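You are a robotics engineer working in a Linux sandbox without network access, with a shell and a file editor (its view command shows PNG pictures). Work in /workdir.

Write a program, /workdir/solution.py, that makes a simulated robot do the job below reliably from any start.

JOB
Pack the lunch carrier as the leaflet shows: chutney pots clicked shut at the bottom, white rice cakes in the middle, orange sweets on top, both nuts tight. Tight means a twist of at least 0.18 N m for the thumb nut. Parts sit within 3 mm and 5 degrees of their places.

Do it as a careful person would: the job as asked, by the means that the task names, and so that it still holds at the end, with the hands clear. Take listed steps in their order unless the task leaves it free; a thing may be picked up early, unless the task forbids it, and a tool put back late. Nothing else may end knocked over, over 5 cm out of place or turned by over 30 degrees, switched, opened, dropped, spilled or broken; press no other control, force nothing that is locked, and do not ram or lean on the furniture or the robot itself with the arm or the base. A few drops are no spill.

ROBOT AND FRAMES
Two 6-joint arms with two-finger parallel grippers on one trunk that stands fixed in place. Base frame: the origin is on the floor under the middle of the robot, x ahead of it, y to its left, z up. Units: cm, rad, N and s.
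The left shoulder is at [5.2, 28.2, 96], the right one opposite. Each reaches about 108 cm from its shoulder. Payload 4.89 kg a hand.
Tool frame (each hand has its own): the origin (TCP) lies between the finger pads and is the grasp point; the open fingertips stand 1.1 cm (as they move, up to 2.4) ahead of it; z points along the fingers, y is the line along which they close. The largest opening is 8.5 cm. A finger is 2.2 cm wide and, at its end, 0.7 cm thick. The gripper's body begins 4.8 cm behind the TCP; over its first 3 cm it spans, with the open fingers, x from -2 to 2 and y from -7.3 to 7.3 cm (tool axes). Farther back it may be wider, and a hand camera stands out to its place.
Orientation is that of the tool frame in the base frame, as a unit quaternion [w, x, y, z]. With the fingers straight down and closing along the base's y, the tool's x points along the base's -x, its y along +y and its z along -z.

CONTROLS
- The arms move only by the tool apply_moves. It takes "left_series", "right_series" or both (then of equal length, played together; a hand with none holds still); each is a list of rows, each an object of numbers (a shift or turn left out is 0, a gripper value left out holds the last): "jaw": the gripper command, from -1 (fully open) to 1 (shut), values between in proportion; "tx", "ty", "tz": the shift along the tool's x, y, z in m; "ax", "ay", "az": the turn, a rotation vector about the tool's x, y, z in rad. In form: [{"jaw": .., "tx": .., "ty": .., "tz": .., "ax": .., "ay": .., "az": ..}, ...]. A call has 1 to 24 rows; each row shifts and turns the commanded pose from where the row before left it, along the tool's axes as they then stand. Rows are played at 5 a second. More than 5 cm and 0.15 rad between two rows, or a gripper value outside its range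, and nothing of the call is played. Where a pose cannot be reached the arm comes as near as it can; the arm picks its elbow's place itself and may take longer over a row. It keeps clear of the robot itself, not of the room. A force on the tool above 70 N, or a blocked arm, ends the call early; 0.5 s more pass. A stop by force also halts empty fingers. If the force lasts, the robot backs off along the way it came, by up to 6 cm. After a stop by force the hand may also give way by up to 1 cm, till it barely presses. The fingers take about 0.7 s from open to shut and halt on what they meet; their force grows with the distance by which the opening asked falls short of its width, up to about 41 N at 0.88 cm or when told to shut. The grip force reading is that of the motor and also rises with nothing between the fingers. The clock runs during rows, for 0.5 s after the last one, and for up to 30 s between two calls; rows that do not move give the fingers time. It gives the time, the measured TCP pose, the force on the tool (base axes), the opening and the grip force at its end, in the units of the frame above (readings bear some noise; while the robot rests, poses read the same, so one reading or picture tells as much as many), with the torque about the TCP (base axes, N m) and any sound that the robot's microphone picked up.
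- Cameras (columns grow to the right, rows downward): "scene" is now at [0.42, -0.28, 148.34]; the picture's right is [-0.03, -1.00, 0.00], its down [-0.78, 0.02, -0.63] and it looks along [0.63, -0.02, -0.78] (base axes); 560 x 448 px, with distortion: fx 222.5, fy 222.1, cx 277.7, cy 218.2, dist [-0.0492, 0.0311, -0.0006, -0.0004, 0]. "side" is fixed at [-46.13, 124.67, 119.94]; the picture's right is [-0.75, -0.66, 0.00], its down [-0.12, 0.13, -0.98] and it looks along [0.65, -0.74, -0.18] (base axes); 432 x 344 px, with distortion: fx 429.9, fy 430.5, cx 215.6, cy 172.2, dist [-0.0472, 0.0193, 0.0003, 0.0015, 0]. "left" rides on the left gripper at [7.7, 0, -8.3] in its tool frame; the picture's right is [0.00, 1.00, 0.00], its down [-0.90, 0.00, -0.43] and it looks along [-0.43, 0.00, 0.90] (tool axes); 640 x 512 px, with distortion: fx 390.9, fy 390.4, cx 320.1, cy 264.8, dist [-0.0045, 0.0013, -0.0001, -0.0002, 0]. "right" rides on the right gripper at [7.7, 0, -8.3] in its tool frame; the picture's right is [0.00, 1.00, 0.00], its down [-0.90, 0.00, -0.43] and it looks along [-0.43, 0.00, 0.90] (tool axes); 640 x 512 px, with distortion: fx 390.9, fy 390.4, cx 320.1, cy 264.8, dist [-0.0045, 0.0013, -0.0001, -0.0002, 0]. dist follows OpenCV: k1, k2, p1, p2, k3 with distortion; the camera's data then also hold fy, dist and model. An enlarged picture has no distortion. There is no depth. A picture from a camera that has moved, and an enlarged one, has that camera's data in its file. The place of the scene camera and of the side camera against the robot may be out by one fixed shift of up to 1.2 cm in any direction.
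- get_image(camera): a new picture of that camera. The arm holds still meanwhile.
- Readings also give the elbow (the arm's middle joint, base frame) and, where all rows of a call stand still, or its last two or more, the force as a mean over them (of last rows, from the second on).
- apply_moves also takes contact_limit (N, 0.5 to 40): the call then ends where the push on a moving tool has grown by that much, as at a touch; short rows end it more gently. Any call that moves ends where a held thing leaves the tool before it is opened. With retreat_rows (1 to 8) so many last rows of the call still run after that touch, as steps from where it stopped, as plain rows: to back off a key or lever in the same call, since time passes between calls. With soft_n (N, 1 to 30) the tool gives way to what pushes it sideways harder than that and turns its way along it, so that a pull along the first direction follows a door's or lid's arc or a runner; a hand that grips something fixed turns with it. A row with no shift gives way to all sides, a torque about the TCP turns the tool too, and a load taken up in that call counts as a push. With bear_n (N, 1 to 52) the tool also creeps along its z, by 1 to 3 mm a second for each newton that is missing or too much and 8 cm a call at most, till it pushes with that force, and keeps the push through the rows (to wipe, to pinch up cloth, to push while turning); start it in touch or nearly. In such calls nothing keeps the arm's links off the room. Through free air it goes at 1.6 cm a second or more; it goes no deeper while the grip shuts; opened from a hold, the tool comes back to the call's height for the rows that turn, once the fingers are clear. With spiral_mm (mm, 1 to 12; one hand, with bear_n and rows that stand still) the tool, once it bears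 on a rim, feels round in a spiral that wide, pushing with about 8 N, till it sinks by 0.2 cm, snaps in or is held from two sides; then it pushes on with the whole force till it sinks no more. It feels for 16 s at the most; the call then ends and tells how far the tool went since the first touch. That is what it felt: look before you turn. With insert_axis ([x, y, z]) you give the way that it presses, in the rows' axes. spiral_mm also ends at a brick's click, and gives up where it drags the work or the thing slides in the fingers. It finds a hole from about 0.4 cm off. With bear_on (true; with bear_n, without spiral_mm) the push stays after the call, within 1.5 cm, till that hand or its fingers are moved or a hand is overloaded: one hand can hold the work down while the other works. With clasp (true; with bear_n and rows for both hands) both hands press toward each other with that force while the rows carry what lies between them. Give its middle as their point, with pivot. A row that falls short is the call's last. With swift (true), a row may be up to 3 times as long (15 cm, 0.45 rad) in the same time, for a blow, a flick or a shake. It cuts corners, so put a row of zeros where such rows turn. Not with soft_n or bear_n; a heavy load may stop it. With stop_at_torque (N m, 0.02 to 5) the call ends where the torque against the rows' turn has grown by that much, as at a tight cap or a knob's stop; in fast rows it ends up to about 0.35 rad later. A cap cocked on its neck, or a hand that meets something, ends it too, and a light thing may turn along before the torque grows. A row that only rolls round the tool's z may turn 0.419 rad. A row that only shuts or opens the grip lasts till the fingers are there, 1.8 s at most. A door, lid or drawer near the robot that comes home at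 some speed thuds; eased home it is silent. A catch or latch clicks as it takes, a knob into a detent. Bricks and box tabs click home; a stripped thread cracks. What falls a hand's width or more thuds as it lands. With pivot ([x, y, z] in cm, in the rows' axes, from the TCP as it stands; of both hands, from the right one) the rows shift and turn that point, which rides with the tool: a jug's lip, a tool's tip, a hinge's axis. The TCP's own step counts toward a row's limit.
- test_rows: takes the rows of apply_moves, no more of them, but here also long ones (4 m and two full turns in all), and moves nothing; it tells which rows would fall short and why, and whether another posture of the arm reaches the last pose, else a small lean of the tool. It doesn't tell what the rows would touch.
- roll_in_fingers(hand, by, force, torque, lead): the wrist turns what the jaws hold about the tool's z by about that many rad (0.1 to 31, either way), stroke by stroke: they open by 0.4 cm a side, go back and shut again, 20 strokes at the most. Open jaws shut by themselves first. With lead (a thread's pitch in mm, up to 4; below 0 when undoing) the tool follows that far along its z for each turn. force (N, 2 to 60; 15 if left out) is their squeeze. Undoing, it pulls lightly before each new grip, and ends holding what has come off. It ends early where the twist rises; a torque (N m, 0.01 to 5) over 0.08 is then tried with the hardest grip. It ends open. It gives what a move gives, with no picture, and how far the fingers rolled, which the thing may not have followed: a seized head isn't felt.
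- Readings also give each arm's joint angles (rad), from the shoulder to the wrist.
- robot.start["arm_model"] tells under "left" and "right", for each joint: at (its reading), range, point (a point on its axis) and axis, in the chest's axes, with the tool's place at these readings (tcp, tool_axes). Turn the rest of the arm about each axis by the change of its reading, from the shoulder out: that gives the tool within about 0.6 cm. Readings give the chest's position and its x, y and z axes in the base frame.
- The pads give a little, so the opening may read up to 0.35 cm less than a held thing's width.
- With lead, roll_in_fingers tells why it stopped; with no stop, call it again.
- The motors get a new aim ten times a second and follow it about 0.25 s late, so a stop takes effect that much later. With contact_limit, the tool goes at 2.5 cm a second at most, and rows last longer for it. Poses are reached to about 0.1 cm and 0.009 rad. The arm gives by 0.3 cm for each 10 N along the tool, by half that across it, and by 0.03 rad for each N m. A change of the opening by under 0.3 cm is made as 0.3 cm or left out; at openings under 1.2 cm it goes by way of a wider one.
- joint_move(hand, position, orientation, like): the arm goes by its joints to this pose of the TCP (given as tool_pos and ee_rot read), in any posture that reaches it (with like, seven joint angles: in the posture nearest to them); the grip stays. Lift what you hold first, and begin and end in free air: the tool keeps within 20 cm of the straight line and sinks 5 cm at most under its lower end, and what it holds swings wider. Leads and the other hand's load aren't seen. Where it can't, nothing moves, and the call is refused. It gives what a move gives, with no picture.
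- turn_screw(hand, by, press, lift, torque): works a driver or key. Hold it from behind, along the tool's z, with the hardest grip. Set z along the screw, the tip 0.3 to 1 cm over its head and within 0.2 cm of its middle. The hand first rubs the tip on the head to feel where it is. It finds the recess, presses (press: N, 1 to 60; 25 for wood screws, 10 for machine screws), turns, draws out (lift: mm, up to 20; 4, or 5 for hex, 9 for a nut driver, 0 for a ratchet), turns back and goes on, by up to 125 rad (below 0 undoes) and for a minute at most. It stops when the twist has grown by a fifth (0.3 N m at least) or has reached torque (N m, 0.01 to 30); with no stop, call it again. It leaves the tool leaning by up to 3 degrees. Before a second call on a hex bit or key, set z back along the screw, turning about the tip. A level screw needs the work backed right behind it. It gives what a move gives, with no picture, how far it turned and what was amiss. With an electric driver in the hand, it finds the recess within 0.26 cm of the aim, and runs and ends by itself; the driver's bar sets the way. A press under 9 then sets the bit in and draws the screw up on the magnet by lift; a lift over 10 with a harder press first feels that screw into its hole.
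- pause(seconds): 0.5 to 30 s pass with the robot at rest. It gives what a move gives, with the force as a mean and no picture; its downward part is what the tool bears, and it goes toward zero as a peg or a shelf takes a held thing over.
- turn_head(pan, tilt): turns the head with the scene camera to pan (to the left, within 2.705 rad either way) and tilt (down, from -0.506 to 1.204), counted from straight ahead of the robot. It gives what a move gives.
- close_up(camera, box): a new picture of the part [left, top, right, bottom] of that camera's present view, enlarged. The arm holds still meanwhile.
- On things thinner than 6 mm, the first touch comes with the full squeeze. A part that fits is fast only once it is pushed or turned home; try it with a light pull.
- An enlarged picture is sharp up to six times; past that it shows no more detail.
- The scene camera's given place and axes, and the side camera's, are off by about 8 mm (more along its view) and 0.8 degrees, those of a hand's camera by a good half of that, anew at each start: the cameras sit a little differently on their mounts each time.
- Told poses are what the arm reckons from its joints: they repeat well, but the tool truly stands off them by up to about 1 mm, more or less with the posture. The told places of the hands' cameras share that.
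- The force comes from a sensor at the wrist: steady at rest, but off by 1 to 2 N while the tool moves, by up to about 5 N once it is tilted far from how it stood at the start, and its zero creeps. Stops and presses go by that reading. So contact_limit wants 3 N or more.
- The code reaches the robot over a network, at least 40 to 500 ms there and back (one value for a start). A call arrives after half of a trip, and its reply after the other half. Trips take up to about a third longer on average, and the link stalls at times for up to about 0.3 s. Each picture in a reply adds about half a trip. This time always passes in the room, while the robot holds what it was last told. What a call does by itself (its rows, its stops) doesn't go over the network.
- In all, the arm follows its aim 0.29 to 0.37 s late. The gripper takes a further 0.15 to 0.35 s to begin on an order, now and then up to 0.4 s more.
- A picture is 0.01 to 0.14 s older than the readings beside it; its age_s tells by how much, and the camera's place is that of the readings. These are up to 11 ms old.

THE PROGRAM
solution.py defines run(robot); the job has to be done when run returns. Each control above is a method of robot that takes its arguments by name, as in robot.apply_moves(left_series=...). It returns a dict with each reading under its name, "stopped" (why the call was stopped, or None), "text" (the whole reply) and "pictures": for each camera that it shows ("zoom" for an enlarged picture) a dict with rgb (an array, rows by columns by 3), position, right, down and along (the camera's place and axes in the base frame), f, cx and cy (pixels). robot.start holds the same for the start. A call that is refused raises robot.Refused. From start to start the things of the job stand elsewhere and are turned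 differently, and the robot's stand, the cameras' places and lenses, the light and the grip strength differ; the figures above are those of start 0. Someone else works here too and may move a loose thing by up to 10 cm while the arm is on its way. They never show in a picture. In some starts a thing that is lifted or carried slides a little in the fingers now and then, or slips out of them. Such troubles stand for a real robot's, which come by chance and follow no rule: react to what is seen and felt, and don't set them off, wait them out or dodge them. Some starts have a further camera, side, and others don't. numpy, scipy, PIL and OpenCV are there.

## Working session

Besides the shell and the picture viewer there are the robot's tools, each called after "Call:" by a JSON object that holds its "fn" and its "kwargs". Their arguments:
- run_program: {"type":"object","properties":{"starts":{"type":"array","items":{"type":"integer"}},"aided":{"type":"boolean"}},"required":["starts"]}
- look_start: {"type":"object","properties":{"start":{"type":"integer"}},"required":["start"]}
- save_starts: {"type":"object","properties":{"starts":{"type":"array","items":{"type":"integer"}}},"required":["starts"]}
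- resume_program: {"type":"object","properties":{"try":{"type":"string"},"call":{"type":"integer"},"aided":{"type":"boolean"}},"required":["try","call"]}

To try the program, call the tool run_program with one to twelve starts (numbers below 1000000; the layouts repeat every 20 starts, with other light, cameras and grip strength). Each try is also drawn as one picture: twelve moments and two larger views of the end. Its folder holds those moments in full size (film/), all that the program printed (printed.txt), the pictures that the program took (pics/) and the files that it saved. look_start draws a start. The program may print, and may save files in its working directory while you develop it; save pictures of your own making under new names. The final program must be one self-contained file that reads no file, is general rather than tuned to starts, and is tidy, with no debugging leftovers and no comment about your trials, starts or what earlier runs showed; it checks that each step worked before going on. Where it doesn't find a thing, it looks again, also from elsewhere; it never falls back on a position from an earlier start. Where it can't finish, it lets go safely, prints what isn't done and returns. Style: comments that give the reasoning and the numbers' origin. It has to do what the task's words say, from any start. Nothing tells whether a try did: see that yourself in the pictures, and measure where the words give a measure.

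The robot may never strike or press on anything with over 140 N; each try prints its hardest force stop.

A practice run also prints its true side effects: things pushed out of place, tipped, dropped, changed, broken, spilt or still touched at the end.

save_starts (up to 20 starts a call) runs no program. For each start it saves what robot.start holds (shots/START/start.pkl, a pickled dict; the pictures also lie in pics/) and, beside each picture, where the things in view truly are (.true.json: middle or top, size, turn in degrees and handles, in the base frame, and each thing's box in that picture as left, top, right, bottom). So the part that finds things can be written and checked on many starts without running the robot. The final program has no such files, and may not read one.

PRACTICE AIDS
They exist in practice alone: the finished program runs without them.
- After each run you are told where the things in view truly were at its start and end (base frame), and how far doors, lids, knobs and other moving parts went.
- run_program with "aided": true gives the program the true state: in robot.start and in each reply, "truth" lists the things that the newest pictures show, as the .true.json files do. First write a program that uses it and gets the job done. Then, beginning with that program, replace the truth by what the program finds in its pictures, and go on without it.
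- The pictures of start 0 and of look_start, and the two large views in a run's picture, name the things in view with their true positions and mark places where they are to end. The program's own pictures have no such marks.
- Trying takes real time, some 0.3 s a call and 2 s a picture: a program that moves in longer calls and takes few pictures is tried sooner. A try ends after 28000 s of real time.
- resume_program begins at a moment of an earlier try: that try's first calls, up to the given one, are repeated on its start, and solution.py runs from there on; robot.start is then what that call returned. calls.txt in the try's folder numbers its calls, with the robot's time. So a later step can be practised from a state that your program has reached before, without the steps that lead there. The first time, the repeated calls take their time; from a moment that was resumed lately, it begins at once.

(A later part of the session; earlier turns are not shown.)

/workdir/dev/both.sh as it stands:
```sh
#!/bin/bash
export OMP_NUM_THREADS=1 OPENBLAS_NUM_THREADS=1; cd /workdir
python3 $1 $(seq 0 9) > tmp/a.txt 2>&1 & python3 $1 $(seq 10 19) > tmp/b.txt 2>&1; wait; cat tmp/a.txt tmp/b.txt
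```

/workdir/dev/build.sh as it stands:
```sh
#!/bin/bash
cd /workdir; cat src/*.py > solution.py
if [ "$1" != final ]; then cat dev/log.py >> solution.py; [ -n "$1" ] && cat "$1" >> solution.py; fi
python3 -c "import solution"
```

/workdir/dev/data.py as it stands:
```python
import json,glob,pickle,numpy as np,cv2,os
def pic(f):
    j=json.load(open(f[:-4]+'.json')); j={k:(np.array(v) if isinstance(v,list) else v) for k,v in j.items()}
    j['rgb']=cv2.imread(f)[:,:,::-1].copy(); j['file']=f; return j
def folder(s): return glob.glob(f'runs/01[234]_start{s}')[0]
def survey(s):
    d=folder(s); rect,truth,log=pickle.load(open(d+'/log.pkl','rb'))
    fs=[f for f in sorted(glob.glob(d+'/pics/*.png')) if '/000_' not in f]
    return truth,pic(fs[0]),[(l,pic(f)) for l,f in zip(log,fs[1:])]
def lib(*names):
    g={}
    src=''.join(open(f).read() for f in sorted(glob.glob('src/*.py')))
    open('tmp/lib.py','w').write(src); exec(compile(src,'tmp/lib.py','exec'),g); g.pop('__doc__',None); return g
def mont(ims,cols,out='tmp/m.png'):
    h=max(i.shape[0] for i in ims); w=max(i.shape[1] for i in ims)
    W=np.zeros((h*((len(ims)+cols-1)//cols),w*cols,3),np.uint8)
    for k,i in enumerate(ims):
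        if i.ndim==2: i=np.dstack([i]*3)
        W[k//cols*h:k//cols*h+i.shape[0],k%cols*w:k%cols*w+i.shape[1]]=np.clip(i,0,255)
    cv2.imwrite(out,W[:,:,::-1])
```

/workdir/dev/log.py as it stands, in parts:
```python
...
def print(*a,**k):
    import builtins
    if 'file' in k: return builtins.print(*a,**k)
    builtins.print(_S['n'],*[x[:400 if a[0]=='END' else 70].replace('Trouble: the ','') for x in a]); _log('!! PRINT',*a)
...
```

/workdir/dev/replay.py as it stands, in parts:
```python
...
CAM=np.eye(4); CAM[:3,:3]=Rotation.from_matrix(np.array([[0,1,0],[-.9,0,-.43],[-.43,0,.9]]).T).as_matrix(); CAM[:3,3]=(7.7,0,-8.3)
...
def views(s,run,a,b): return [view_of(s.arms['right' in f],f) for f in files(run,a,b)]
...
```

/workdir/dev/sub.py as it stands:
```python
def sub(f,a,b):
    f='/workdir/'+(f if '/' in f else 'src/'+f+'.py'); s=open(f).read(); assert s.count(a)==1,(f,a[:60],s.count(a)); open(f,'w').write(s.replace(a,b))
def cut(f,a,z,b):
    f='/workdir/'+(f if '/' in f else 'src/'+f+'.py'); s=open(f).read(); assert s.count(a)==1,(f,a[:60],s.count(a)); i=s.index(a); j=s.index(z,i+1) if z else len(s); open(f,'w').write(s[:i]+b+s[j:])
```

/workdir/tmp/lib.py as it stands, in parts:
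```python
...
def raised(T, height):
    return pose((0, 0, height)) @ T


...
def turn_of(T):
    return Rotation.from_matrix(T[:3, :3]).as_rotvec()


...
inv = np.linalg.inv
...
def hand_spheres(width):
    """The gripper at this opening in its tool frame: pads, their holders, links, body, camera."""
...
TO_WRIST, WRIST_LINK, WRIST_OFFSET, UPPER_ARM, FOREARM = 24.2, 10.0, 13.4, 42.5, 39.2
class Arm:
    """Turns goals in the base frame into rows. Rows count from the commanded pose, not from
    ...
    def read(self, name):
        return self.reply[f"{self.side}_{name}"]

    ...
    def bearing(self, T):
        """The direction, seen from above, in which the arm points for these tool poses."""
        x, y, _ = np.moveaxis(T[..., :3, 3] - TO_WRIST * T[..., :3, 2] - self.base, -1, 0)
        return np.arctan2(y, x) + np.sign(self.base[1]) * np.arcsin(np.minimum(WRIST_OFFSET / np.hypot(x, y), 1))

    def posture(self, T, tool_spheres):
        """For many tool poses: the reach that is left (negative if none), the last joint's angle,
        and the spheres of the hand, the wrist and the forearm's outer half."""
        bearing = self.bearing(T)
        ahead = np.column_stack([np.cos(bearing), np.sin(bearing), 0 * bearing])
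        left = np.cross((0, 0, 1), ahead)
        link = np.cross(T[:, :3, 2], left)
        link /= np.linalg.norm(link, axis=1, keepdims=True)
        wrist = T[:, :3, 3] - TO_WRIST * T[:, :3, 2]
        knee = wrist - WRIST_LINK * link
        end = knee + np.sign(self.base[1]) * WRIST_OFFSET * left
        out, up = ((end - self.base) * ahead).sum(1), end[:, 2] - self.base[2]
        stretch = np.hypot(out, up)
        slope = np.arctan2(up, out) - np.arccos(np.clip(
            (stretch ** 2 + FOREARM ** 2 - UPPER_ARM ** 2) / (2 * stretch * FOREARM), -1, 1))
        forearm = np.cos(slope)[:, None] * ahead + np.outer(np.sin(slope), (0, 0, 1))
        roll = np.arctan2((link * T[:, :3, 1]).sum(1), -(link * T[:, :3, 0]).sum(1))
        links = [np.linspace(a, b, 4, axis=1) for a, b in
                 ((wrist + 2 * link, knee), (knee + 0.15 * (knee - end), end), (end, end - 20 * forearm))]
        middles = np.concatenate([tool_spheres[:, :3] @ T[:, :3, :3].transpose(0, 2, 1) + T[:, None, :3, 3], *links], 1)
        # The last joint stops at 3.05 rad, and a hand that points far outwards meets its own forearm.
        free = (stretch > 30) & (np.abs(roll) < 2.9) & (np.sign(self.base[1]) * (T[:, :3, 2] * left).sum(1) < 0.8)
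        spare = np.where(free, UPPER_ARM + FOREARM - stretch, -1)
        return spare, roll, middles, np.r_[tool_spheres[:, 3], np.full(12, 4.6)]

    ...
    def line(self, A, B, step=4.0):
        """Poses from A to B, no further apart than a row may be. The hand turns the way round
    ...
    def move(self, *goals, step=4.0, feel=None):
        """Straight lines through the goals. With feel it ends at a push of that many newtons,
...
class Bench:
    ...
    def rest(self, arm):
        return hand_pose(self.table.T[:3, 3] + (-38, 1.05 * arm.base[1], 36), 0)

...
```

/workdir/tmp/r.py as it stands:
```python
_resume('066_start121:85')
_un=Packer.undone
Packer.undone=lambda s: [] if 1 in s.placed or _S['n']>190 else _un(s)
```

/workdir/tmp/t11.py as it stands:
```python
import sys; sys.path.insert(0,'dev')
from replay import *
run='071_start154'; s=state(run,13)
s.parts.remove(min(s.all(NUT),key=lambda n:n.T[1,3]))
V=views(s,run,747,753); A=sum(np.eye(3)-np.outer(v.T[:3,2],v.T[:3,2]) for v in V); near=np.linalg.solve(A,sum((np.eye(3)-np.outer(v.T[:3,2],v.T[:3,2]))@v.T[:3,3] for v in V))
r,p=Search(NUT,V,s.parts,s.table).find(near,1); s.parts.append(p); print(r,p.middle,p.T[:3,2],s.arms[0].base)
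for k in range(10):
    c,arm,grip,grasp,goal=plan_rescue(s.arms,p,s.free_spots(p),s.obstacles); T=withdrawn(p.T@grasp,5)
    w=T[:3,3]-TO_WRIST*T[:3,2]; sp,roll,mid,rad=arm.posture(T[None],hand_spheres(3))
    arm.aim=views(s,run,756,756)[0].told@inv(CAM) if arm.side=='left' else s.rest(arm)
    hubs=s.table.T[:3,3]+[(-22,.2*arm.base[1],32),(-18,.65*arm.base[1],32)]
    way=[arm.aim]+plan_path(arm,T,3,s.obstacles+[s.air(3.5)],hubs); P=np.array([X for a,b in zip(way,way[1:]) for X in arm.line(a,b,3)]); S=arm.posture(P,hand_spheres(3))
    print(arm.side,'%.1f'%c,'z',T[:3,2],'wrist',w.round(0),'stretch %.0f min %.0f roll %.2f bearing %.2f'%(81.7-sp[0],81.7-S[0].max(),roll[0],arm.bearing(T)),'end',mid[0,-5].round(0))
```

```bash
cd /workdir && python3 - <<'E'
s=open('tmp/t11.py').read()
s=s.replace("for k in range(10):","W=[]\nfor k in range(8):")
s+='''    W.append([X.round(5).tolist() for X in way])
T=views(s,run,941,941)[0].told@inv(CAM); print('worked',T[:3,3],T[:3,2],s.arms[1].posture(T[None],hand_spheres(3))[1])
open('tmp/r.py','w').write("WAYS=%r\\nREST=%r\\n"%([W[k] for k in (0,2,5,6,7)],[s.rest(a).round(5).tolist() for a in s.arms])+"""
def run(robot):
    arms=[Arm(robot,x) for x in('left','right')]
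    for a,T in zip(arms,np.array(REST)): a.move(raised(a.aim,max(0,T[2,3]-4-a.aim[2,3])),T)
    a=arms[1]
    for way in map(np.array,WAYS):
        P=[way[0]]+[X for A,B in zip(way,way[1:]) for X in a.line(A,B,4.5)]; P=[P[k] for k in np.unique(np.linspace(0,len(P)-1,25).round().astype(int))]
        rows=[dict(zip(('tx','ty','tz','ax','ay','az'),map(float,np.r_[T[:3,3]/100,turn_of(T)]))) for T in(inv(A)@B for A,B in zip(P,P[1:]))]
        P=np.array(P[1:]); S=a.posture(P,hand_spheres(3)); b=a.bearing(P)
        import builtins
        builtins.print(robot.test_rows(right_series=rows)['text'][:330].replace(chr(10),' '))
        builtins.print(' '.join('%d:%.0f/%.1f/%.2f'%(k+1,81.7-S[0][k],S[1][k],P[k,0,2]*np.sin(b[k])-P[k,1,2]*np.cos(b[k])) for k in range(2,len(P),3)))
""")
'''
open('tmp/t12.py','w').write(s)
E
OMP_NUM_THREADS=1 python3 tmp/t12.py | tail -1 && dev/build.sh tmp/r.py
```

```text
worked [37.46 12.17 82.28] [ 0.57 -0.28 -0.77] [1.59]
```

Call:
{"fn": "resume_program", "kwargs": {"try": "071_start154", "call": 1}}

```text
start 154: the program ran to its end; ended at 10 s after 7 calls; force stops 0; side effects: none; picture: runs/072_start154/film.png
truly, at the start (base frame, cm): carrier frame middle [64.1, 9.2, 81.5], turned -40.0 degrees; lunch tin middle [53.2, -2.1, 76.2], turned -43.0 degrees; lunch tin middle [37.4, 13.1, 76.2], turned -41.0 degrees; lunch tin middle [52.3, 27.0, 76.2], turned -54.0 degrees; carrier lid middle [88.6, -6.0, 75.2], turned -33.0 degrees; carrier handle middle [72.4, 18.9, 76.6], turned -43.0 degrees; chutney pot middle [61.6, -15.1, 75.7], turned -53.0 degrees; rice cake middle [68.8, -20.1, 75.6], turned 132.0 degrees; sweet ball middle [65.6, -27.0, 75.7], turned -76.0 degrees; chutney pot middle [69.9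, -6.4, 75.7], turned 61.0 degrees; rice cake middle [74.7, -14.7, 75.6], turned 132.0 degrees; sweet ball middle [78.2, -22.2, 76.0], turned -33.0 degrees; pot lid middle [75.6, 0.7, 74.6], turned -132.0 degrees; thumb nut middle [60.7, 44.9, 74.9], turned 27.0 degrees; pot lid middle [81.3, 6.1, 74.6], turned -142.0 degrees; thumb nut middle [65.0, 41.2, 74.9], turned 114.0 degrees
truly, at the end (base frame, cm): carrier frame middle [64.1, 9.2, 81.5], turned -40.0 degrees; lunch tin middle [53.2, -2.1, 76.2], turned -43.0 degrees; lunch tin middle [37.4, 13.1, 76.2], turned -41.0 degrees; lunch tin middle [52.3, 27.0, 76.2], turned -54.0 degrees; carrier lid middle [88.6, -6.0, 75.2], turned -33.0 degrees; carrier handle middle [72.4, 18.9, 76.6], turned -43.0 degrees; chutney pot middle [61.6, -15.1, 75.7], turned -53.0 degrees; rice cake middle [68.8, -20.1, 75.6], turned 132.0 degrees; sweet ball middle [65.6, -27.0, 75.7], turned -76.0 degrees; chutney pot middle [69.9, -6.4, 75.7], turned 61.0 degrees; rice cake middle [74.7, -14.7, 75.6], turned 132.0 degrees; sweet ball middle [78.2, -22.2, 76.0], turned -33.0 degrees; pot lid middle [75.6, 0.7, 74.6], turned -132.0 degrees; thumb nut middle [60.7, 44.9, 74.9], turned 27.0 degrees; pot lid middle [81.3, 6.1, 74.6], turned -142.0 degrees; thumb nut middle [65.0, 41.2, 74.9], turned 114.0 degrees
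right hand would fall short: row 22, 23, 24 (row 22: the arm would meet the other arm; short by 2.1 cm and 0.105 rad; no clear posture reaches the last pose from here; it does with the tool turned by [0.14, -0.087, 0.192] rad about the base axes)
3:41/-0.2/0.02 6:42/-0.3/0.06 9:45/-0.5/0.16 12:48/-0.6/0.26 15:51/-0.7/0.39 18:53/-1.0/0.56 21:54/-1.2/0.69 24:53/-1.5/0.75
right hand would fall short: row 22, 23 (row 22: the arm would meet the other arm; short by 2.1 cm and 0.035 rad; no clear posture reaches the last pose from here; it does with the tool turned by [-0.035, 0.209, -0.157] rad about the base axes)
3:39/0.0/0.02 6:36/0.3/0.09 9:34/0.7/0.25 12:36/0.9/0.38 15:39/1.1/0.50 18:46/1.4/0.63 21:53/1.5/0.70 24:57/1.7/0.74
right hand would fall short: row 22, 23, 24 (row 22: the arm would meet the other arm; short by 2.5 cm and 0.122 rad; no clear posture reaches the last pose from here; it does with the tool turned by [-0.035, 0.209, -0.157] rad about the base axes)
3:41/-0.2/0.00 6:43/-0.4/0.03 9:46/-0.5/0.11 12:50/-0.7/0.21 15:53/-0.8/0.33 18:56/-1.0/0.52 21:57/-1.3/0.66 24:57/-1.5/0.74
right hand would fall short: row 23 (row 23: the arm would meet the other arm; short by 2.2 cm and 0.035 rad; no clear posture reaches the last pose from here; it does with the tool turned by [0.122, 0.227, 0.017] rad about the base axes)
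3:39/0.0/-0.00 6:35/0.3/0.05 9:33/0.7/0.19 12:33/0.9/0.33 15:36/1.1/0.46 18:43/1.4/0.61 21:49/1.6/0.70 24:53/1.7/0.75
right hand would fall short: row 23 (row 23: the arm would meet the other arm; short by 0.6 cm and 0.0 rad; no clear posture reaches the last pose from here; it does with the tool turned by [-0.192, 0.087, -0.157] rad about the base axes)
3:39/0.0/0.01 6:36/0.3/0.07 9:36/0.7/0.20 12:37/0.9/0.30 15:40/1.1/0.40 18:47/1.3/0.52 21:53/1.5/0.58 24:57/1.6/0.62
```

```bash
cd /workdir && cat > tmp/e.py <<'E'
import sys; sys.path.insert(0,'dev')
from sub import *
sub('d_arm','''        spare = np.where(free,''','''        # The robot refuses to bring a wrist within about 21 cm of the other arm's shoulder.
        other_shoulder = (self.base[0], np.sign(self.base[1]) * WRIST_OFFSET - self.base[1])
        free &= np.linalg.norm(wrist[:, :2] - other_shoulder, axis=1) > 21
        spare = np.where(free,''')
E
OMP_NUM_THREADS=1 dev/build.sh && OMP_NUM_THREADS=1 dev/both.sh dev/fake.py > tmp/f0.txt 2>&1; python3 tmp/e.py && dev/build.sh && OMP_NUM_THREADS=1 dev/both.sh dev/fake.py > tmp/f1.txt 2>&1; grep -c 55d tmp/f1.txt; diff <(cut -c1-300 tmp/f0.txt | sed 's/row.*//') <(cut -c1-300 tmp/f1.txt | sed 's/row.*//') | wc -l; grep -ci trouble tmp/f1.txt; OMP_NUM_THREADS=1 python3 tmp/t12.py | cut -c1-100 && dev/build.sh tmp/r.py
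```

```text
20
0
0
0.40735059943116686 [38.46 11.98 75.24] [-0.87  0.49  0.02] [ 6.02 41.99 96.  ]
right 4.4 z [ 0.43 -0.21 -0.88] wrist [ 27.  17. 103.] stretch 52 min 41 roll -1.61 bearing 1.02 end
right 4.0 z [ 0.43 -0.21 -0.88] wrist [ 27.  17. 103.] stretch 52 min 41 roll -1.61 bearing 1.02 end
right 3.6 z [ 0.43 -0.21 -0.88] wrist [ 27.  17. 103.] stretch 52 min 35 roll 1.53 bearing 1.02 end 
right 4.3 z [ 0.43 -0.21 -0.88] wrist [ 27.  17. 103.] stretch 52 min 35 roll 1.53 bearing 1.02 end 
right 3.5 z [ 0.43 -0.21 -0.88] wrist [ 27.  17. 103.] stretch 52 min 41 roll -1.61 bearing 1.02 end
right 4.5 z [ 0.43 -0.21 -0.88] wrist [ 27.  17. 103.] stretch 52 min 41 roll -1.61 bearing 1.02 end
right 4.6 z [ 0.43 -0.21 -0.88] wrist [ 27.  17. 103.] stretch 52 min 35 roll 1.53 bearing 1.02 end 
right 2.8 z [ 0.43 -0.21 -0.88] wrist [ 27.  17. 103.] stretch 52 min 35 roll 1.53 bearing 1.02 end 
worked [37.46 12.17 82.28] [ 0.57 -0.28 -0.77] [1.59]
```

Call:
{"fn": "resume_program", "kwargs": {"try": "071_start154", "call": 1}}

```text
start 154: the program ran to its end; ended at 10 s after 7 calls; force stops 0; side effects: none; picture: runs/073_start154/film.png
truly, at the start (base frame, cm): carrier frame middle [64.1, 9.2, 81.5], turned -40.0 degrees; lunch tin middle [53.2, -2.1, 76.2], turned -43.0 degrees; lunch tin middle [37.4, 13.1, 76.2], turned -41.0 degrees; lunch tin middle [52.3, 27.0, 76.2], turned -54.0 degrees; carrier lid middle [88.6, -6.0, 75.2], turned -33.0 degrees; carrier handle middle [72.4, 18.9, 76.6], turned -43.0 degrees; chutney pot middle [61.6, -15.1, 75.7], turned -53.0 degrees; rice cake middle [68.8, -20.1, 75.6], turned 132.0 degrees; sweet ball middle [65.6, -27.0, 75.7], turned -76.0 degrees; chutney pot middle [69.9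, -6.4, 75.7], turned 61.0 degrees; rice cake middle [74.7, -14.7, 75.6], turned 132.0 degrees; sweet ball middle [78.2, -22.2, 76.0], turned -33.0 degrees; pot lid middle [75.6, 0.7, 74.6], turned -132.0 degrees; thumb nut middle [60.7, 44.9, 74.9], turned 27.0 degrees; pot lid middle [81.3, 6.1, 74.6], turned -142.0 degrees; thumb nut middle [65.0, 41.2, 74.9], turned 114.0 degrees
truly, at the end (base frame, cm): carrier frame middle [64.1, 9.2, 81.5], turned -40.0 degrees; lunch tin middle [53.2, -2.1, 76.2], turned -43.0 degrees; lunch tin middle [37.4, 13.1, 76.2], turned -41.0 degrees; lunch tin middle [52.3, 27.0, 76.2], turned -54.0 degrees; carrier lid middle [88.6, -6.0, 75.2], turned -33.0 degrees; carrier handle middle [72.4, 18.9, 76.6], turned -43.0 degrees; chutney pot middle [61.6, -15.1, 75.7], turned -53.0 degrees; rice cake middle [68.8, -20.1, 75.6], turned 132.0 degrees; sweet ball middle [65.6, -27.0, 75.7], turned -76.0 degrees; chutney pot middle [69.9, -6.4, 75.7], turned 61.0 degrees; rice cake middle [74.7, -14.7, 75.6], turned 132.0 degrees; sweet ball middle [78.2, -22.2, 76.0], turned -33.0 degrees; pot lid middle [75.6, 0.7, 74.6], turned -132.0 degrees; thumb nut middle [60.7, 44.9, 74.9], turned 27.0 degrees; pot lid middle [81.3, 6.1, 74.6], turned -142.0 degrees; thumb nut middle [65.0, 41.2, 74.9], turned 114.0 degrees
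every row is in reach
3:41/-0.2/0.01 6:41/-0.3/0.04 9:43/-0.5/0.11 12:45/-0.7/0.17 15:47/-0.9/0.25 18:50/-1.2/0.37 21:51/-1.4/0.44 24:52/-1.6/0.48
every row is in reach
3:39/0.0/-0.00 6:37/0.3/0.02 9:35/0.6/0.10 12:36/0.9/0.18 15:38/1.1/0.26 18:43/1.3/0.36 21:48/1.4/0.43 24:52/1.5/0.48
every row is in reach
3:41/-0.2/0.01 6:41/-0.3/0.04 9:43/-0.5/0.11 12:45/-0.7/0.17 15:47/-0.9/0.25 18:50/-1.2/0.37 21:51/-1.4/0.44 24:52/-1.6/0.48
every row is in reach
3:39/0.0/-0.00 6:37/0.3/0.02 9:35/0.6/0.10 12:36/0.9/0.18 15:38/1.1/0.26 18:43/1.3/0.36 21:48/1.4/0.43 24:52/1.5/0.48
every row is in reach
3:39/0.0/-0.00 6:37/0.3/0.02 9:35/0.6/0.10 12:36/0.9/0.18 15:38/1.1/0.26 18:43/1.3/0.36 21:48/1.4/0.43 24:52/1.5/0.48
```

```bash
cd /workdir && dev/build.sh final && awk 'length>130' solution.py | wc -l && python3 -c "import solution" ; grep -c "_resume\|_log\|WAYS" solution.py; diff solution.py dev/final_071.py; cp solution.py dev/final_074.py; cp -r src dev/src_074
```

```text
0
0
761,763d760
<         # The robot refuses to bring a wrist within about 21 cm of the other arm's shoulder.
<         other_shoulder = (self.base[0], np.sign(self.base[1]) * WRIST_OFFSET - self.base[1])
<         free &= np.linalg.norm(wrist[:, :2] - other_shoulder, axis=1) > 21
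```

Call:
{"fn": "run_program", "kwargs": {"starts": [163,164,165,166,167,168,169,170,171,172,173,174]}}

```text
start 163: the program ran to its end; ended at 1562 s after 833 calls; force stops 0; side effects: none; picture: runs/074_start163/film.png
truly, at the start (base frame, cm): carrier frame middle [66.8, -4.6, 81.5], turned -46.0 degrees; lunch tin middle [53.9, -14.4, 76.2], turned -56.0 degrees; lunch tin middle [38.8, -0.3, 76.2], turned -49.0 degrees; lunch tin middle [49.4, 10.9, 76.2], turned -47.0 degrees; carrier lid middle [90.4, -20.1, 75.2], turned -53.0 degrees; carrier handle middle [71.6, 7.0, 76.6], turned -46.0 degrees; chutney pot middle [64.3, -29.0, 75.7], turned 138.0 degrees; rice cake middle [70.2, -34.3, 75.6], turned 138.0 degrees; sweet ball middle [75.2, -38.6, 76.0], turned -55.0 degrees; chutney pot middle [68.8, -21.2, 75.7], turned 89.0 degrees; rice cake middle [75.5, -28.4, 75.6], turned 138.0 degrees; sweet ball middle [83.8, -33.0, 76.0], turned 82.0 degrees; pot lid middle [77.6, -13.3, 74.6], turned 129.0 degrees; thumb nut middle [65.9, 25.3, 74.9], turned 146.0 degrees; pot lid middle [83.4, -6.6, 74.6], turned 138.0 degrees; thumb nut middle [54.8, 21.7, 74.9], turned 12.0 degrees
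truly, at the end (base frame, cm): carrier frame middle [66.8, -4.5, 81.5], turned -47.0 degrees; lunch tin middle [66.8, -4.4, 76.8], turned -47.0 degrees; lunch tin middle [66.7, -4.5, 80.9], turned -48.0 degrees; lunch tin middle [66.8, -4.5, 85.0], turned -48.0 degrees; carrier lid middle [66.8, -4.5, 88.0], turned -48.0 degrees; carrier handle middle [66.8, -4.5, 90.2], turned -48.0 degrees; chutney pot middle [69.0, -2.4, 76.3], turned -180.0 degrees; thumb nut middle [61.8, 0.9, 88.9], turned -55.0 degrees; thumb nut middle [71.8, -10.0, 88.9], turned -54.0 degrees; light switch rocker middle [62.5, 48.4, 119.3], turned to 7.0 degrees (shut -7.0, open 7.0)
truly, parts that move: light switch rocker turns from -7 (shut) to 7 (open) degrees: 7 at the start, 7 to 7 on the way, 7 at the end
Trouble: the fingers missed the pot lid.
The carrier is packed.

start 164: the program ran to its end; ended at 1957 s after 915 calls; force stops 0; side effects: none; picture: runs/074_start164/film.png
truly, at the start (base frame, cm): carrier frame middle [65.1, 2.8, 81.5], turned -45.0 degrees; lunch tin middle [53.8, -9.0, 76.2], turned -44.0 degrees; lunch tin middle [40.1, 3.5, 76.2], turned -45.0 degrees; lunch tin middle [52.6, 17.3, 76.2], turned -43.0 degrees; carrier lid middle [90.5, -14.5, 75.2], turned -43.0 degrees; carrier handle middle [74.4, 11.5, 76.6], turned -42.0 degrees; chutney pot middle [65.6, -20.5, 75.7], turned -127.0 degrees; rice cake middle [69.5, -25.6, 75.6], turned 131.0 degrees; sweet ball middle [74.7, -31.5, 76.0], turned 131.0 degrees; chutney pot middle [70.4, -14.4, 75.7], turned 131.0 degrees; rice cake middle [76.6, -21.8, 75.6], turned 127.0 degrees; sweet ball middle [80.8, -26.3, 76.0], turned 131.0 degrees; pot lid middle [76.5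, -4.7, 74.6], turned -26.0 degrees; thumb nut middle [55.7, 32.0, 74.9], turned -56.0 degrees; pot lid middle [81.9, 0.2, 74.6], turned 128.0 degrees; thumb nut middle [63.4, 30.1, 74.9], turned 44.0 degrees
truly, at the end (base frame, cm): carrier frame middle [65.0, 2.8, 81.5], turned -45.0 degrees; lunch tin middle [65.0, 2.9, 76.8], turned -45.0 degrees; lunch tin middle [64.9, 2.9, 80.9], turned -46.0 degrees; lunch tin middle [65.0, 3.0, 85.0], turned -46.0 degrees; carrier lid middle [65.0, 2.9, 88.0], turned -45.0 degrees; carrier handle middle [65.0, 2.9, 90.2], turned -45.0 degrees; chutney pot middle [67.1, 5.0, 76.3], turned -1.0 degrees; rice cake middle [67.0, 5.0, 80.3], turned 175.0 degrees; sweet ball middle [67.1, 5.0, 84.8], turned -175.0 degrees; chutney pot middle [62.9, 0.8, 76.3], turned -174.0 degrees; rice cake middle [62.8, 0.8, 80.3], turned -179.0 degrees; sweet ball middle [62.8, 0.9, 84.8], turned -175.0 degrees; pot lid middle [62.9, 0.8, 77.4], turned 60.0 degrees; thumb nut middle [70.2, -2.4, 88.9], turned -125.0 degrees; pot lid middle [67.1, 5.0, 77.4], turned 103.0 degrees; thumb nut middle [59.8, 8.1, 88.9], turned 6.0 degrees
Trouble: the pot lid is not where it was.
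Trouble: the tin has slipped out.
Trouble: the carrier lid has slipped out.
The carrier is packed.

start 165: the program ran to its end; ended at 2007 s after 1050 calls; force stops 0; side effects: none; picture: runs/074_start165/film.png
truly, at the start (base frame, cm): carrier frame middle [68.5, 1.7, 81.5], turned -42.0 degrees; lunch tin middle [57.6, -12.9, 76.2], turned -43.0 degrees; lunch tin middle [38.8, 4.9, 76.2], turned 12.0 degrees; lunch tin middle [54.2, 16.8, 76.2], turned 140.0 degrees; carrier lid middle [92.6, -16.3, 75.2], turned -45.0 degrees; carrier handle middle [76.2, 6.9, 76.6], turned -45.0 degrees; chutney pot middle [66.5, -28.5, 75.7], turned -169.0 degrees; rice cake middle [72.9, -31.6, 75.6], turned 132.0 degrees; sweet ball middle [78.2, -37.4, 76.0], turned 132.0 degrees; chutney pot middle [75.1, -18.8, 75.7], turned 80.0 degrees; rice cake middle [78.8, -26.2, 75.6], turned 132.0 degrees; sweet ball middle [85.3, -31.2, 76.0], turned 29.0 degrees; pot lid middle [79.2, -9.8, 74.6], turned 151.0 degrees; thumb nut middle [67.2, 30.8, 74.9], turned -21.0 degrees; pot lid middle [84.0, -4.2, 74.6], turned 122.0 degrees; thumb nut middle [63.0, 26.8, 74.9], turned 117.0 degrees
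truly, at the end (base frame, cm): carrier frame middle [68.5, 1.7, 81.5], turned -42.0 degrees; lunch tin middle [68.5, 1.7, 76.8], turned -42.0 degrees; lunch tin middle [68.5, 1.8, 85.0], turned -42.0 degrees; lunch tin middle [68.5, 1.7, 80.9], turned 138.0 degrees; carrier lid middle [68.5, 1.7, 88.0], turned -43.0 degrees; carrier handle middle [68.5, 1.7, 90.2], turned -43.0 degrees; chutney pot middle [66.4, -0.5, 76.3], turned -80.0 degrees; rice cake middle [66.6, -0.5, 80.3], turned 179.0 degrees; sweet ball middle [70.5, 4.0, 84.8], turned -160.0 degrees; chutney pot middle [70.7, 4.1, 76.3], turned 87.0 degrees; rice cake middle [70.6, 4.0, 80.3], turned 177.0 degrees; sweet ball middle [66.5, -0.4, 84.8], turned 7.0 degrees; thumb nut middle [63.0, 6.7, 88.9], turned 140.0 degrees; pot lid middle [70.7, 4.1, 77.4], turned 98.0 degrees; thumb nut middle [74.0, -3.3, 88.9], turned 28.0 degrees; light switch rocker middle [66.1, 51.9, 119.3], turned to 7.0 degrees (shut -7.0, open 7.0)
truly, parts that move: light switch rocker turns from -7 (shut) to 7 (open) degrees: 7 at the start, 7 to 7 on the way, 7 at the end
Trouble: the handle does not go down.
Trouble: the handle has slipped out.
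Trouble: the chutney pot is not where it was.
Trouble: the chutney pot has slipped out.
Trouble: the chutney pot has slipped out.
The carrier is packed.

start 166: the program ran to its end; ended at 1558 s after 846 calls; force stops 0; side effects: none; picture: runs/074_start166/film.png
truly, at the start (base frame, cm): carrier frame middle [63.8, -4.0, 81.5], turned -50.0 degrees; lunch tin middle [54.5, -17.8, 76.2], turned -50.0 degrees; lunch tin middle [36.8, -0.2, 76.2], turned -28.0 degrees; lunch tin middle [49.4, 10.4, 76.2], turned -46.0 degrees; carrier lid middle [89.6, -19.5, 75.2], turned -51.0 degrees; carrier handle middle [73.0, 4.1, 76.6], turned -43.0 degrees; chutney pot middle [67.0, -29.2, 75.7], turned 109.0 degrees; rice cake middle [72.0, -34.1, 75.6], turned 135.0 degrees; sweet ball middle [76.5, -39.3, 76.0], turned -2.0 degrees; chutney pot middle [72.2, -22.8, 75.7], turned 135.0 degrees; rice cake middle [77.7, -28.4, 75.6], turned 135.0 degrees; sweet ball middle [83.3, -34.1, 76.0], turned 135.0 degrees; pot lid middle [75.4, -13.1, 74.6], turned 137.0 degrees; thumb nut middle [52.1, 21.7, 74.9], turned 177.0 degrees; pot lid middle [81.2, -7.0, 74.6], turned 36.0 degrees; thumb nut middle [58.9, 19.9, 74.9], turned -156.0 degrees
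truly, at the end (base frame, cm): carrier frame middle [63.9, -4.0, 81.5], turned -50.0 degrees; lunch tin middle [63.9, -3.9, 76.8], turned -51.0 degrees; lunch tin middle [63.8, -3.9, 80.9], turned -50.0 degrees; lunch tin middle [63.9, -3.9, 85.0], turned -51.0 degrees; carrier lid middle [63.9, -3.9, 88.0], turned -50.0 degrees; carrier handle middle [63.9, -3.9, 90.2], turned -51.0 degrees; chutney pot middle [61.6, -5.7, 76.3], turned 148.0 degrees; rice cake middle [61.6, -5.8, 80.3], turned 174.0 degrees; sweet ball middle [66.1, -2.0, 84.8], turned 28.0 degrees; chutney pot middle [66.2, -1.9, 76.3], turned -176.0 degrees; rice cake middle [66.2, -1.9, 80.3], turned 165.0 degrees; thumb nut middle [59.1, 1.7, 88.9], turned 90.0 degrees; thumb nut middle [68.6, -9.7, 88.9], turned 134.0 degrees; light switch rocker middle [62.5, 48.4, 119.3], turned to 7.0 degrees (shut -7.0, open 7.0)
truly, parts that move: light switch rocker turns from -7 (shut) to 7 (open) degrees: 7 at the start, 7 to 7 on the way, 7 at the end
Trouble: the fingers missed the pot lid.
The carrier is packed.

start 167: the program ran to its end; ended at 1892 s after 965 calls; force stops 0; side effects: none; picture: runs/074_start167/film.png
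truly, at the start (base frame, cm): carrier frame middle [71.1, -3.8, 81.5], turned -45.0 degrees; lunch tin middle [60.1, -17.1, 76.2], turned -134.0 degrees; lunch tin middle [41.5, -1.6, 76.2], turned 116.0 degrees; lunch tin middle [54.9, 9.0, 76.2], turned -47.0 degrees; carrier lid middle [97.0, -20.5, 75.2], turned -46.0 degrees; carrier handle middle [77.7, 3.5, 76.6], turned -45.0 degrees; chutney pot middle [72.6, -28.8, 75.7], turned 135.0 degrees; rice cake middle [78.2, -34.4, 75.6], turned 135.0 degrees; sweet ball middle [90.9, -35.8, 76.0], turned 8.0 degrees; chutney pot middle [80.3, -21.9, 75.7], turned 153.0 degrees; rice cake middle [83.9, -28.8, 75.6], turned 135.0 degrees; sweet ball middle [72.3, -38.4, 75.6], turned 106.0 degrees; pot lid middle [82.9, -14.3, 74.6], turned 128.0 degrees; thumb nut middle [75.2, 20.8, 74.9], turned 112.0 degrees; pot lid middle [89.1, -8.0, 74.6], turned 147.0 degrees; thumb nut middle [63.0, 17.6, 74.9], turned 109.0 degrees
truly, at the end (base frame, cm): carrier frame middle [71.2, -3.8, 81.5], turned -44.0 degrees; lunch tin middle [71.2, -3.8, 76.8], turned 136.0 degrees; lunch tin middle [71.1, -3.7, 80.9], turned 136.0 degrees; lunch tin middle [71.2, -3.7, 85.0], turned -44.0 degrees; carrier lid middle [71.2, -3.7, 88.0], turned -44.0 degrees; carrier handle middle [71.3, -3.8, 90.2], turned -44.0 degrees; chutney pot middle [73.4, -1.5, 76.3], turned -170.0 degrees; rice cake middle [69.1, -5.9, 80.3], turned 171.0 degrees; sweet ball middle [69.1, -5.8, 84.8], turned 103.0 degrees; rice cake middle [73.2, -1.6, 80.3], turned 171.0 degrees; sweet ball middle [73.3, -1.7, 84.8], turned 111.0 degrees; thumb nut middle [65.9, 1.4, 88.9], turned 87.0 degrees; thumb nut middle [76.5, -9.0, 88.9], turned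 -3.0 degrees; light switch rocker middle [69.6, 48.4, 119.3], turned to 7.0 degrees (shut -7.0, open 7.0)
truly, parts that move: light switch rocker turns from -7 (shut) to 7 (open) degrees: 7 at the start, 7 to 7 on the way, 7 at the end
Trouble: the fingers missed the pot lid.
Trouble: the handle has slipped out.
Trouble: the tin does not go down.
The carrier is packed.

start 168: the program ran to its end; ended at 1486 s after 869 calls; force stops 0; side effects: none; picture: runs/074_start168/film.png
truly, at the start (base frame, cm): carrier frame middle [72.4, -3.0, 81.5], turned -43.0 degrees; lunch tin middle [62.2, -15.9, 76.2], turned -49.0 degrees; lunch tin middle [48.3, -2.0, 76.2], turned -49.0 degrees; lunch tin middle [57.5, 10.7, 76.2], turned -43.0 degrees; carrier lid middle [96.3, -22.4, 75.2], turned -40.0 degrees; carrier handle middle [79.8, 3.4, 76.6], turned -45.0 degrees; chutney pot middle [68.7, -28.6, 75.7], turned 82.0 degrees; rice cake middle [76.7, -34.9, 75.6], turned 133.0 degrees; sweet ball middle [82.1, -40.7, 76.0], turned 133.0 degrees; chutney pot middle [77.2, -23.6, 75.7], turned 133.0 degrees; rice cake middle [82.6, -29.4, 75.6], turned 133.0 degrees; sweet ball middle [87.9, -35.2, 76.0], turned 133.0 degrees; pot lid middle [82.9, -11.6, 74.6], turned 149.0 degrees; thumb nut middle [66.9, 21.8, 74.9], turned -125.0 degrees; pot lid middle [88.6, -7.6, 74.6], turned 131.0 degrees; thumb nut middle [69.1, 13.7, 74.9], turned 107.0 degrees
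truly, at the end (base frame, cm): carrier frame middle [72.5, -2.9, 81.5], turned -43.0 degrees; lunch tin middle [72.5, -2.8, 76.8], turned -43.0 degrees; lunch tin middle [72.5, -2.8, 80.9], turned -43.0 degrees; lunch tin middle [72.4, -2.8, 85.0], turned -43.0 degrees; carrier lid middle [72.5, -2.8, 88.0], turned -43.0 degrees; carrier handle middle [72.6, -2.9, 90.2], turned -44.0 degrees; rice cake middle [74.5, -0.6, 80.3], turned 175.0 degrees; sweet ball middle [74.6, -0.7, 84.8], turned -170.0 degrees; chutney pot middle [74.7, -0.6, 76.3], turned -170.0 degrees; sweet ball middle [70.4, -5.0, 84.8], turned -170.0 degrees; pot lid middle [74.7, -0.6, 77.4], turned -165.0 degrees; thumb nut middle [67.1, 2.1, 88.9], turned 154.0 degrees; thumb nut middle [78.0, -7.9, 88.9], turned 10.0 degrees; light switch rocker middle [69.6, 48.4, 119.3], turned to 7.0 degrees (shut -7.0, open 7.0)
truly, parts that move: light switch rocker turns from -7 (shut) to 7 (open) degrees: 7 at the start, 7 to 7 on the way, 7 at the end
The carrier is packed.

start 169: the program ran to its end; ended at 1519 s after 871 calls; force stops 0; side effects: none; picture: runs/074_start169/film.png
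truly, at the start (base frame, cm): carrier frame middle [70.8, -5.0, 81.5], turned -52.0 degrees; lunch tin middle [57.5, -18.3, 76.2], turned 151.0 degrees; lunch tin middle [44.5, -0.9, 76.2], turned -48.0 degrees; lunch tin middle [56.4, 9.7, 76.2], turned -42.0 degrees; carrier lid middle [95.6, -19.4, 75.2], turned -43.0 degrees; carrier handle middle [75.8, 4.2, 76.6], turned -42.0 degrees; chutney pot middle [71.5, -29.2, 75.7], turned 142.0 degrees; rice cake middle [77.8, -34.1, 75.6], turned 142.0 degrees; sweet ball middle [79.7, -44.4, 75.6], turned -107.0 degrees; chutney pot middle [75.1, -21.5, 75.7], turned -146.0 degrees; rice cake middle [82.7, -27.7, 75.6], turned 142.0 degrees; sweet ball middle [88.9, -32.6, 76.0], turned 142.0 degrees; pot lid middle [85.1, -11.0, 74.6], turned 129.0 degrees; thumb nut middle [70.2, 24.7, 74.9], turned -12.0 degrees; pot lid middle [87.4, -3.5, 74.6], turned -139.0 degrees; thumb nut middle [65.3, 15.7, 74.9], turned 126.0 degrees
truly, at the end (base frame, cm): carrier frame middle [70.9, -5.0, 81.5], turned -52.0 degrees; lunch tin middle [70.9, -5.0, 80.9], turned 127.0 degrees; lunch tin middle [70.8, -5.0, 76.8], turned -52.0 degrees; lunch tin middle [70.9, -4.9, 85.0], turned -52.0 degrees; carrier lid middle [70.9, -4.9, 88.0], turned -52.0 degrees; carrier handle middle [70.9, -5.0, 90.2], turned -52.0 degrees; chutney pot middle [73.2, -3.2, 76.3], turned -108.0 degrees; rice cake middle [73.3, -3.1, 80.3], turned 159.0 degrees; sweet ball middle [68.6, -6.8, 84.8], turned -129.0 degrees; rice cake middle [68.5, -6.7, 80.3], turned 169.0 degrees; sweet ball middle [73.3, -3.1, 84.8], turned -180.0 degrees; thumb nut middle [66.4, 0.8, 88.9], turned -48.0 degrees; thumb nut middle [75.4, -10.9, 88.9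], turned 19.0 degrees; light switch rocker middle [69.6, 48.4, 119.3], turned to 7.0 degrees (shut -7.0, open 7.0)
truly, parts that move: light switch rocker turns from -7 (shut) to 7 (open) degrees: 7 at the start, 7 to 7 on the way, 7 at the end
Trouble: the chutney pot has slipped out.
The carrier is packed.

start 170: the program ran to its end; ended at 1572 s after 812 calls; force stops 0; side effects: none; picture: runs/074_start170/film.png
truly, at the start (base frame, cm): carrier frame middle [71.0, 3.5, 81.5], turned -50.0 degrees; lunch tin middle [59.1, -8.3, 76.2], turned 43.0 degrees; lunch tin middle [45.6, 5.8, 76.2], turned -44.0 degrees; lunch tin middle [55.7, 16.9, 76.2], turned -40.0 degrees; carrier lid middle [95.1, -12.4, 75.2], turned -46.0 degrees; carrier handle middle [80.2, 10.2, 76.6], turned -39.0 degrees; chutney pot middle [71.0, -18.8, 75.7], turned 127.0 degrees; rice cake middle [75.8, -25.1, 75.6], turned 127.0 degrees; sweet ball middle [80.6, -31.4, 76.0], turned 127.0 degrees; chutney pot middle [77.4, -14.0, 75.7], turned 127.0 degrees; rice cake middle [82.2, -20.3, 75.6], turned 127.0 degrees; sweet ball middle [87.0, -26.6, 76.0], turned 127.0 degrees; pot lid middle [83.7, -5.0, 74.6], turned 142.0 degrees; thumb nut middle [68.8, 37.0, 74.9], turned -110.0 degrees; pot lid middle [89.0, 0.7, 74.6], turned 151.0 degrees; thumb nut middle [67.9, 21.2, 74.9], turned 29.0 degrees
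truly, at the end (base frame, cm): carrier frame middle [71.1, 3.5, 81.5], turned -50.0 degrees; lunch tin middle [71.1, 3.6, 76.8], turned -50.0 degrees; lunch tin middle [71.1, 3.6, 80.9], turned -50.0 degrees; lunch tin middle [71.1, 3.5, 85.0], turned -50.0 degrees; carrier lid middle [71.1, 3.6, 88.0], turned -50.0 degrees; carrier handle middle [71.1, 3.5, 90.2], turned -50.0 degrees; chutney pot middle [73.5, 5.4, 76.3], turned -173.0 degrees; rice cake middle [73.4, 5.6, 80.3], turned 168.0 degrees; sweet ball middle [68.7, 1.7, 84.8], turned 177.0 degrees; chutney pot middle [68.9, 1.6, 76.3], turned -173.0 degrees; rice cake middle [68.8, 1.7, 80.3], turned 167.0 degrees; sweet ball middle [73.3, 5.5, 84.8], turned -172.0 degrees; pot lid middle [73.5, 5.4, 77.4], turned 163.0 degrees; thumb nut middle [75.8, -2.2, 88.9], turned 165.0 degrees; pot lid middle [68.9, 1.6, 77.4], turned -149.0 degrees; thumb nut middle [66.3, 9.2, 88.9], turned -60.0 degrees
The carrier is packed.

start 171: the program ran to its end; ended at 1396 s after 800 calls; force stops 0; side effects: none; picture: runs/074_start171/film.png
truly, at the start (base frame, cm): carrier frame middle [76.4, 0.5, 81.5], turned -49.0 degrees; lunch tin middle [65.1, -11.8, 76.2], turned 129.0 degrees; lunch tin middle [47.6, 2.4, 76.2], turned -67.0 degrees; lunch tin middle [61.8, 14.4, 76.2], turned -49.0 degrees; carrier lid middle [106.3, -11.2, 75.2], turned -41.0 degrees; carrier handle middle [79.3, 13.7, 76.6], turned -47.0 degrees; chutney pot middle [76.4, -23.9, 75.7], turned 136.0 degrees; rice cake middle [82.2, -29.3, 75.6], turned 136.0 degrees; sweet ball middle [87.9, -34.8, 76.0], turned 136.0 degrees; chutney pot middle [83.4, -15.9, 75.7], turned -54.0 degrees; rice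 cake middle [88.4, -24.8, 75.6], turned -58.0 degrees; sweet ball middle [96.0, -27.9, 76.0], turned -31.0 degrees; pot lid middle [86.6, -8.3, 74.6], turned 139.0 degrees; thumb nut middle [63.7, 28.2, 74.9], turned 99.0 degrees; pot lid middle [94.2, -4.1, 74.6], turned 21.0 degrees; thumb nut middle [68.1, 22.7, 74.9], turned 124.0 degrees
truly, at the end (base frame, cm): carrier frame middle [76.4, 0.5, 81.5], turned -49.0 degrees; lunch tin middle [76.4, 0.5, 76.8], turned 131.0 degrees; lunch tin middle [76.5, 0.5, 85.0], turned -50.0 degrees; lunch tin middle [76.4, 0.6, 80.9], turned -50.0 degrees; carrier lid middle [76.4, 0.6, 88.0], turned -49.0 degrees; carrier handle middle [76.5, 0.5, 90.2], turned -49.0 degrees; chutney pot middle [78.7, 2.5, 76.3], turned -173.0 degrees; rice cake middle [74.2, -1.3, 80.3], turned 168.0 degrees; sweet ball middle [78.7, 2.5, 84.8], turned -173.0 degrees; chutney pot middle [74.3, -1.4, 76.3], turned 27.0 degrees; rice cake middle [78.8, 2.5, 80.3], turned -37.0 degrees; sweet ball middle [74.2, -1.4, 84.8], turned 60.0 degrees; pot lid middle [78.7, 2.5, 77.4], turned -180.0 degrees; thumb nut middle [71.6, 6.1, 88.9], turned 8.0 degrees; pot lid middle [74.3, -1.4, 77.4], turned 32.0 degrees; thumb nut middle [81.2, -5.1, 88.9], turned 9.0 degrees
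The carrier is packed.

start 172: the program ran to its end; ended at 1498 s after 862 calls; force stops 0; side effects: none; picture: runs/074_start172/film.png
truly, at the start (base frame, cm): carrier frame middle [63.5, -3.3, 81.5], turned -55.0 degrees; lunch tin middle [52.9, -16.5, 76.2], turned -50.0 degrees; lunch tin middle [39.0, -3.0, 76.2], turned -46.0 degrees; lunch tin middle [51.8, 12.8, 76.2], turned 135.0 degrees; carrier lid middle [89.1, -19.8, 75.2], turned -45.0 degrees; carrier handle middle [72.6, 1.7, 76.6], turned -44.0 degrees; chutney pot middle [65.1, -26.7, 75.7], turned -81.0 degrees; rice cake middle [72.1, -33.6, 75.6], turned 135.0 degrees; sweet ball middle [77.6, -39.2, 76.0], turned 135.0 degrees; chutney pot middle [73.6, -20.0, 75.7], turned -73.0 degrees; rice cake middle [77.7, -28.0, 75.6], turned 135.0 degrees; sweet ball middle [86.4, -33.1, 76.0], turned -95.0 degrees; pot lid middle [76.0, -13.1, 74.6], turned 135.0 degrees; thumb nut middle [68.0, 27.4, 74.9], turned -173.0 degrees; pot lid middle [82.2, -8.7, 74.6], turned 124.0 degrees; thumb nut middle [57.6, 25.8, 74.9], turned 127.0 degrees
truly, at the end (base frame, cm): carrier frame middle [63.5, -3.2, 81.5], turned -55.0 degrees; lunch tin middle [63.5, -3.2, 76.8], turned -55.0 degrees; lunch tin middle [63.4, -3.2, 80.9], turned -55.0 degrees; lunch tin middle [63.4, -3.2, 85.0], turned 125.0 degrees; carrier lid middle [63.5, -3.1, 88.0], turned -55.0 degrees; carrier handle middle [63.5, -3.2, 90.2], turned -55.0 degrees; chutney pot middle [66.0, -1.5, 76.3], turned -6.0 degrees; rice cake middle [61.0, -4.9, 80.3], turned 170.0 degrees; sweet ball middle [65.9, -1.5, 84.8], turned 180.0 degrees; chutney pot middle [61.0, -5.0, 76.3], turned 2.0 degrees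; rice cake middle [65.9, -1.5, 80.3], turned 160.0 degrees; sweet ball middle [61.0, -5.0, 84.8], turned -11.0 degrees; pot lid middle [66.0, -1.5, 77.4], turned 130.0 degrees; thumb nut middle [59.2, 2.8, 88.9], turned 95.0 degrees; pot lid middle [61.0, -5.0, 77.4], turned 89.0 degrees; thumb nut middle [67.7, -9.3, 88.9], turned 45.0 degrees
Trouble: no thumb nut in sight.
Trouble: the handle is not where it was.
The carrier is packed.

start 173: the program ran to its end; ended at 1511 s after 827 calls; force stops 0; side effects: none; picture: runs/074_start173/film.png
truly, at the start (base frame, cm): carrier frame middle [67.9, 13.2, 81.5], turned -51.0 degrees; lunch tin middle [54.5, 4.8, 76.2], turned -52.0 degrees; lunch tin middle [40.0, 17.0, 76.2], turned 31.0 degrees; lunch tin middle [54.4, 27.6, 76.2], turned -45.0 degrees; carrier lid middle [93.1, -3.4, 75.2], turned -48.0 degrees; carrier handle middle [76.5, 20.7, 76.6], turned -45.0 degrees; chutney pot middle [68.3, -10.6, 75.7], turned 17.0 degrees; rice cake middle [73.1, -15.1, 75.6], turned 133.0 degrees; sweet ball middle [80.4, -22.1, 76.0], turned -170.0 degrees; chutney pot middle [73.5, -3.9, 75.7], turned 133.0 degrees; rice cake middle [78.9, -9.6, 75.6], turned 133.0 degrees; sweet ball middle [84.3, -15.4, 76.0], turned 133.0 degrees; pot lid middle [78.7, 4.7, 74.6], turned 130.0 degrees; thumb nut middle [69.4, 45.5, 74.9], turned -172.0 degrees; pot lid middle [85.2, 8.1, 74.6], turned 117.0 degrees; thumb nut middle [59.8, 36.5, 74.9], turned 23.0 degrees
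truly, at the end (base frame, cm): carrier frame middle [67.9, 13.2, 81.5], turned -51.0 degrees; lunch tin middle [67.9, 13.3, 76.8], turned -51.0 degrees; lunch tin middle [67.9, 13.3, 80.9], turned -52.0 degrees; lunch tin middle [67.9, 13.2, 85.0], turned -52.0 degrees; carrier lid middle [67.9, 13.3, 88.0], turned -51.0 degrees; carrier handle middle [67.9, 13.3, 90.2], turned -51.0 degrees; chutney pot middle [65.6, 11.5, 76.3], turned 55.0 degrees; rice cake middle [70.3, 15.2, 80.3], turned 162.0 degrees; sweet ball middle [65.5, 11.5, 84.8], turned -81.0 degrees; chutney pot middle [70.4, 15.2, 76.3], turned -178.0 degrees; rice cake middle [65.5, 11.4, 80.3], turned 170.0 degrees; sweet ball middle [70.3, 15.2, 84.8], turned -178.0 degrees; pot lid middle [65.6, 11.5, 77.4], turned 149.0 degrees; thumb nut middle [63.3, 19.0, 88.9], turned 96.0 degrees; pot lid middle [70.4, 15.2, 77.4], turned 166.0 degrees; thumb nut middle [72.6, 7.5, 88.9], turned -64.0 degrees
The carrier is packed.

start 174: the program ran to its end; ended at 1865 s after 957 calls; force stops 0; side effects: none; picture: runs/074_start174/film.png
truly, at the start (base frame, cm): carrier frame middle [64.1, 9.2, 81.5], turned -40.0 degrees; lunch tin middle [53.2, -2.1, 76.2], turned -43.0 degrees; lunch tin middle [37.4, 13.1, 76.2], turned -41.0 degrees; lunch tin middle [52.3, 27.0, 76.2], turned -54.0 degrees; carrier lid middle [88.6, -6.0, 75.2], turned -33.0 degrees; carrier handle middle [72.4, 18.9, 76.6], turned -43.0 degrees; chutney pot middle [61.6, -15.1, 75.7], turned -53.0 degrees; rice cake middle [68.8, -20.1, 75.6], turned 132.0 degrees; sweet ball middle [65.6, -27.0, 75.7], turned -76.0 degrees; chutney pot middle [69.9, -6.4, 75.7], turned 61.0 degrees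; rice cake middle [74.7, -14.7, 75.6], turned 132.0 degrees; sweet ball middle [78.2, -22.2, 76.0], turned -33.0 degrees; pot lid middle [75.6, 0.7, 74.6], turned -132.0 degrees; thumb nut middle [60.7, 44.9, 74.9], turned 27.0 degrees; pot lid middle [81.3, 6.1, 74.6], turned -142.0 degrees; thumb nut middle [65.0, 41.2, 74.9], turned 114.0 degrees
truly, at the end (base frame, cm): carrier frame middle [64.2, 9.4, 81.5], turned -41.0 degrees; lunch tin middle [64.1, 9.4, 76.8], turned -41.0 degrees; lunch tin middle [64.2, 9.5, 80.9], turned -41.0 degrees; lunch tin middle [64.2, 9.5, 85.0], turned -41.0 degrees; carrier lid middle [64.3, 9.5, 88.0], turned -41.0 degrees; carrier handle middle [64.2, 9.5, 90.2], turned -41.0 degrees; chutney pot middle [62.1, 7.3, 76.3], turned 39.0 degrees; rice cake middle [66.2, 11.8, 80.3], turned 155.0 degrees; sweet ball middle [62.3, 7.2, 84.8], turned -67.0 degrees; chutney pot middle [66.1, 11.8, 76.3], turned 89.0 degrees; rice cake middle [62.3, 7.3, 80.3], turned 111.0 degrees; sweet ball middle [66.2, 11.7, 84.8], turned 26.0 degrees; thumb nut middle [69.8, 4.6, 88.9], turned -24.0 degrees; thumb nut middle [58.6, 14.2, 88.9], turned -75.0 degrees; light switch rocker middle [62.5, 62.5, 119.3], turned to 7.0 degrees (shut -7.0, open 7.0)
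truly, parts that move: light switch rocker turns from -7 (shut) to 7 (open) degrees: 7 at the start, 7 to 7 on the way, 7 at the end
Trouble: the chutney pot has slipped out.
Trouble: the fingers missed the pot lid.
Trouble: the rice cake has slipped out.
The carrier is packed.
```

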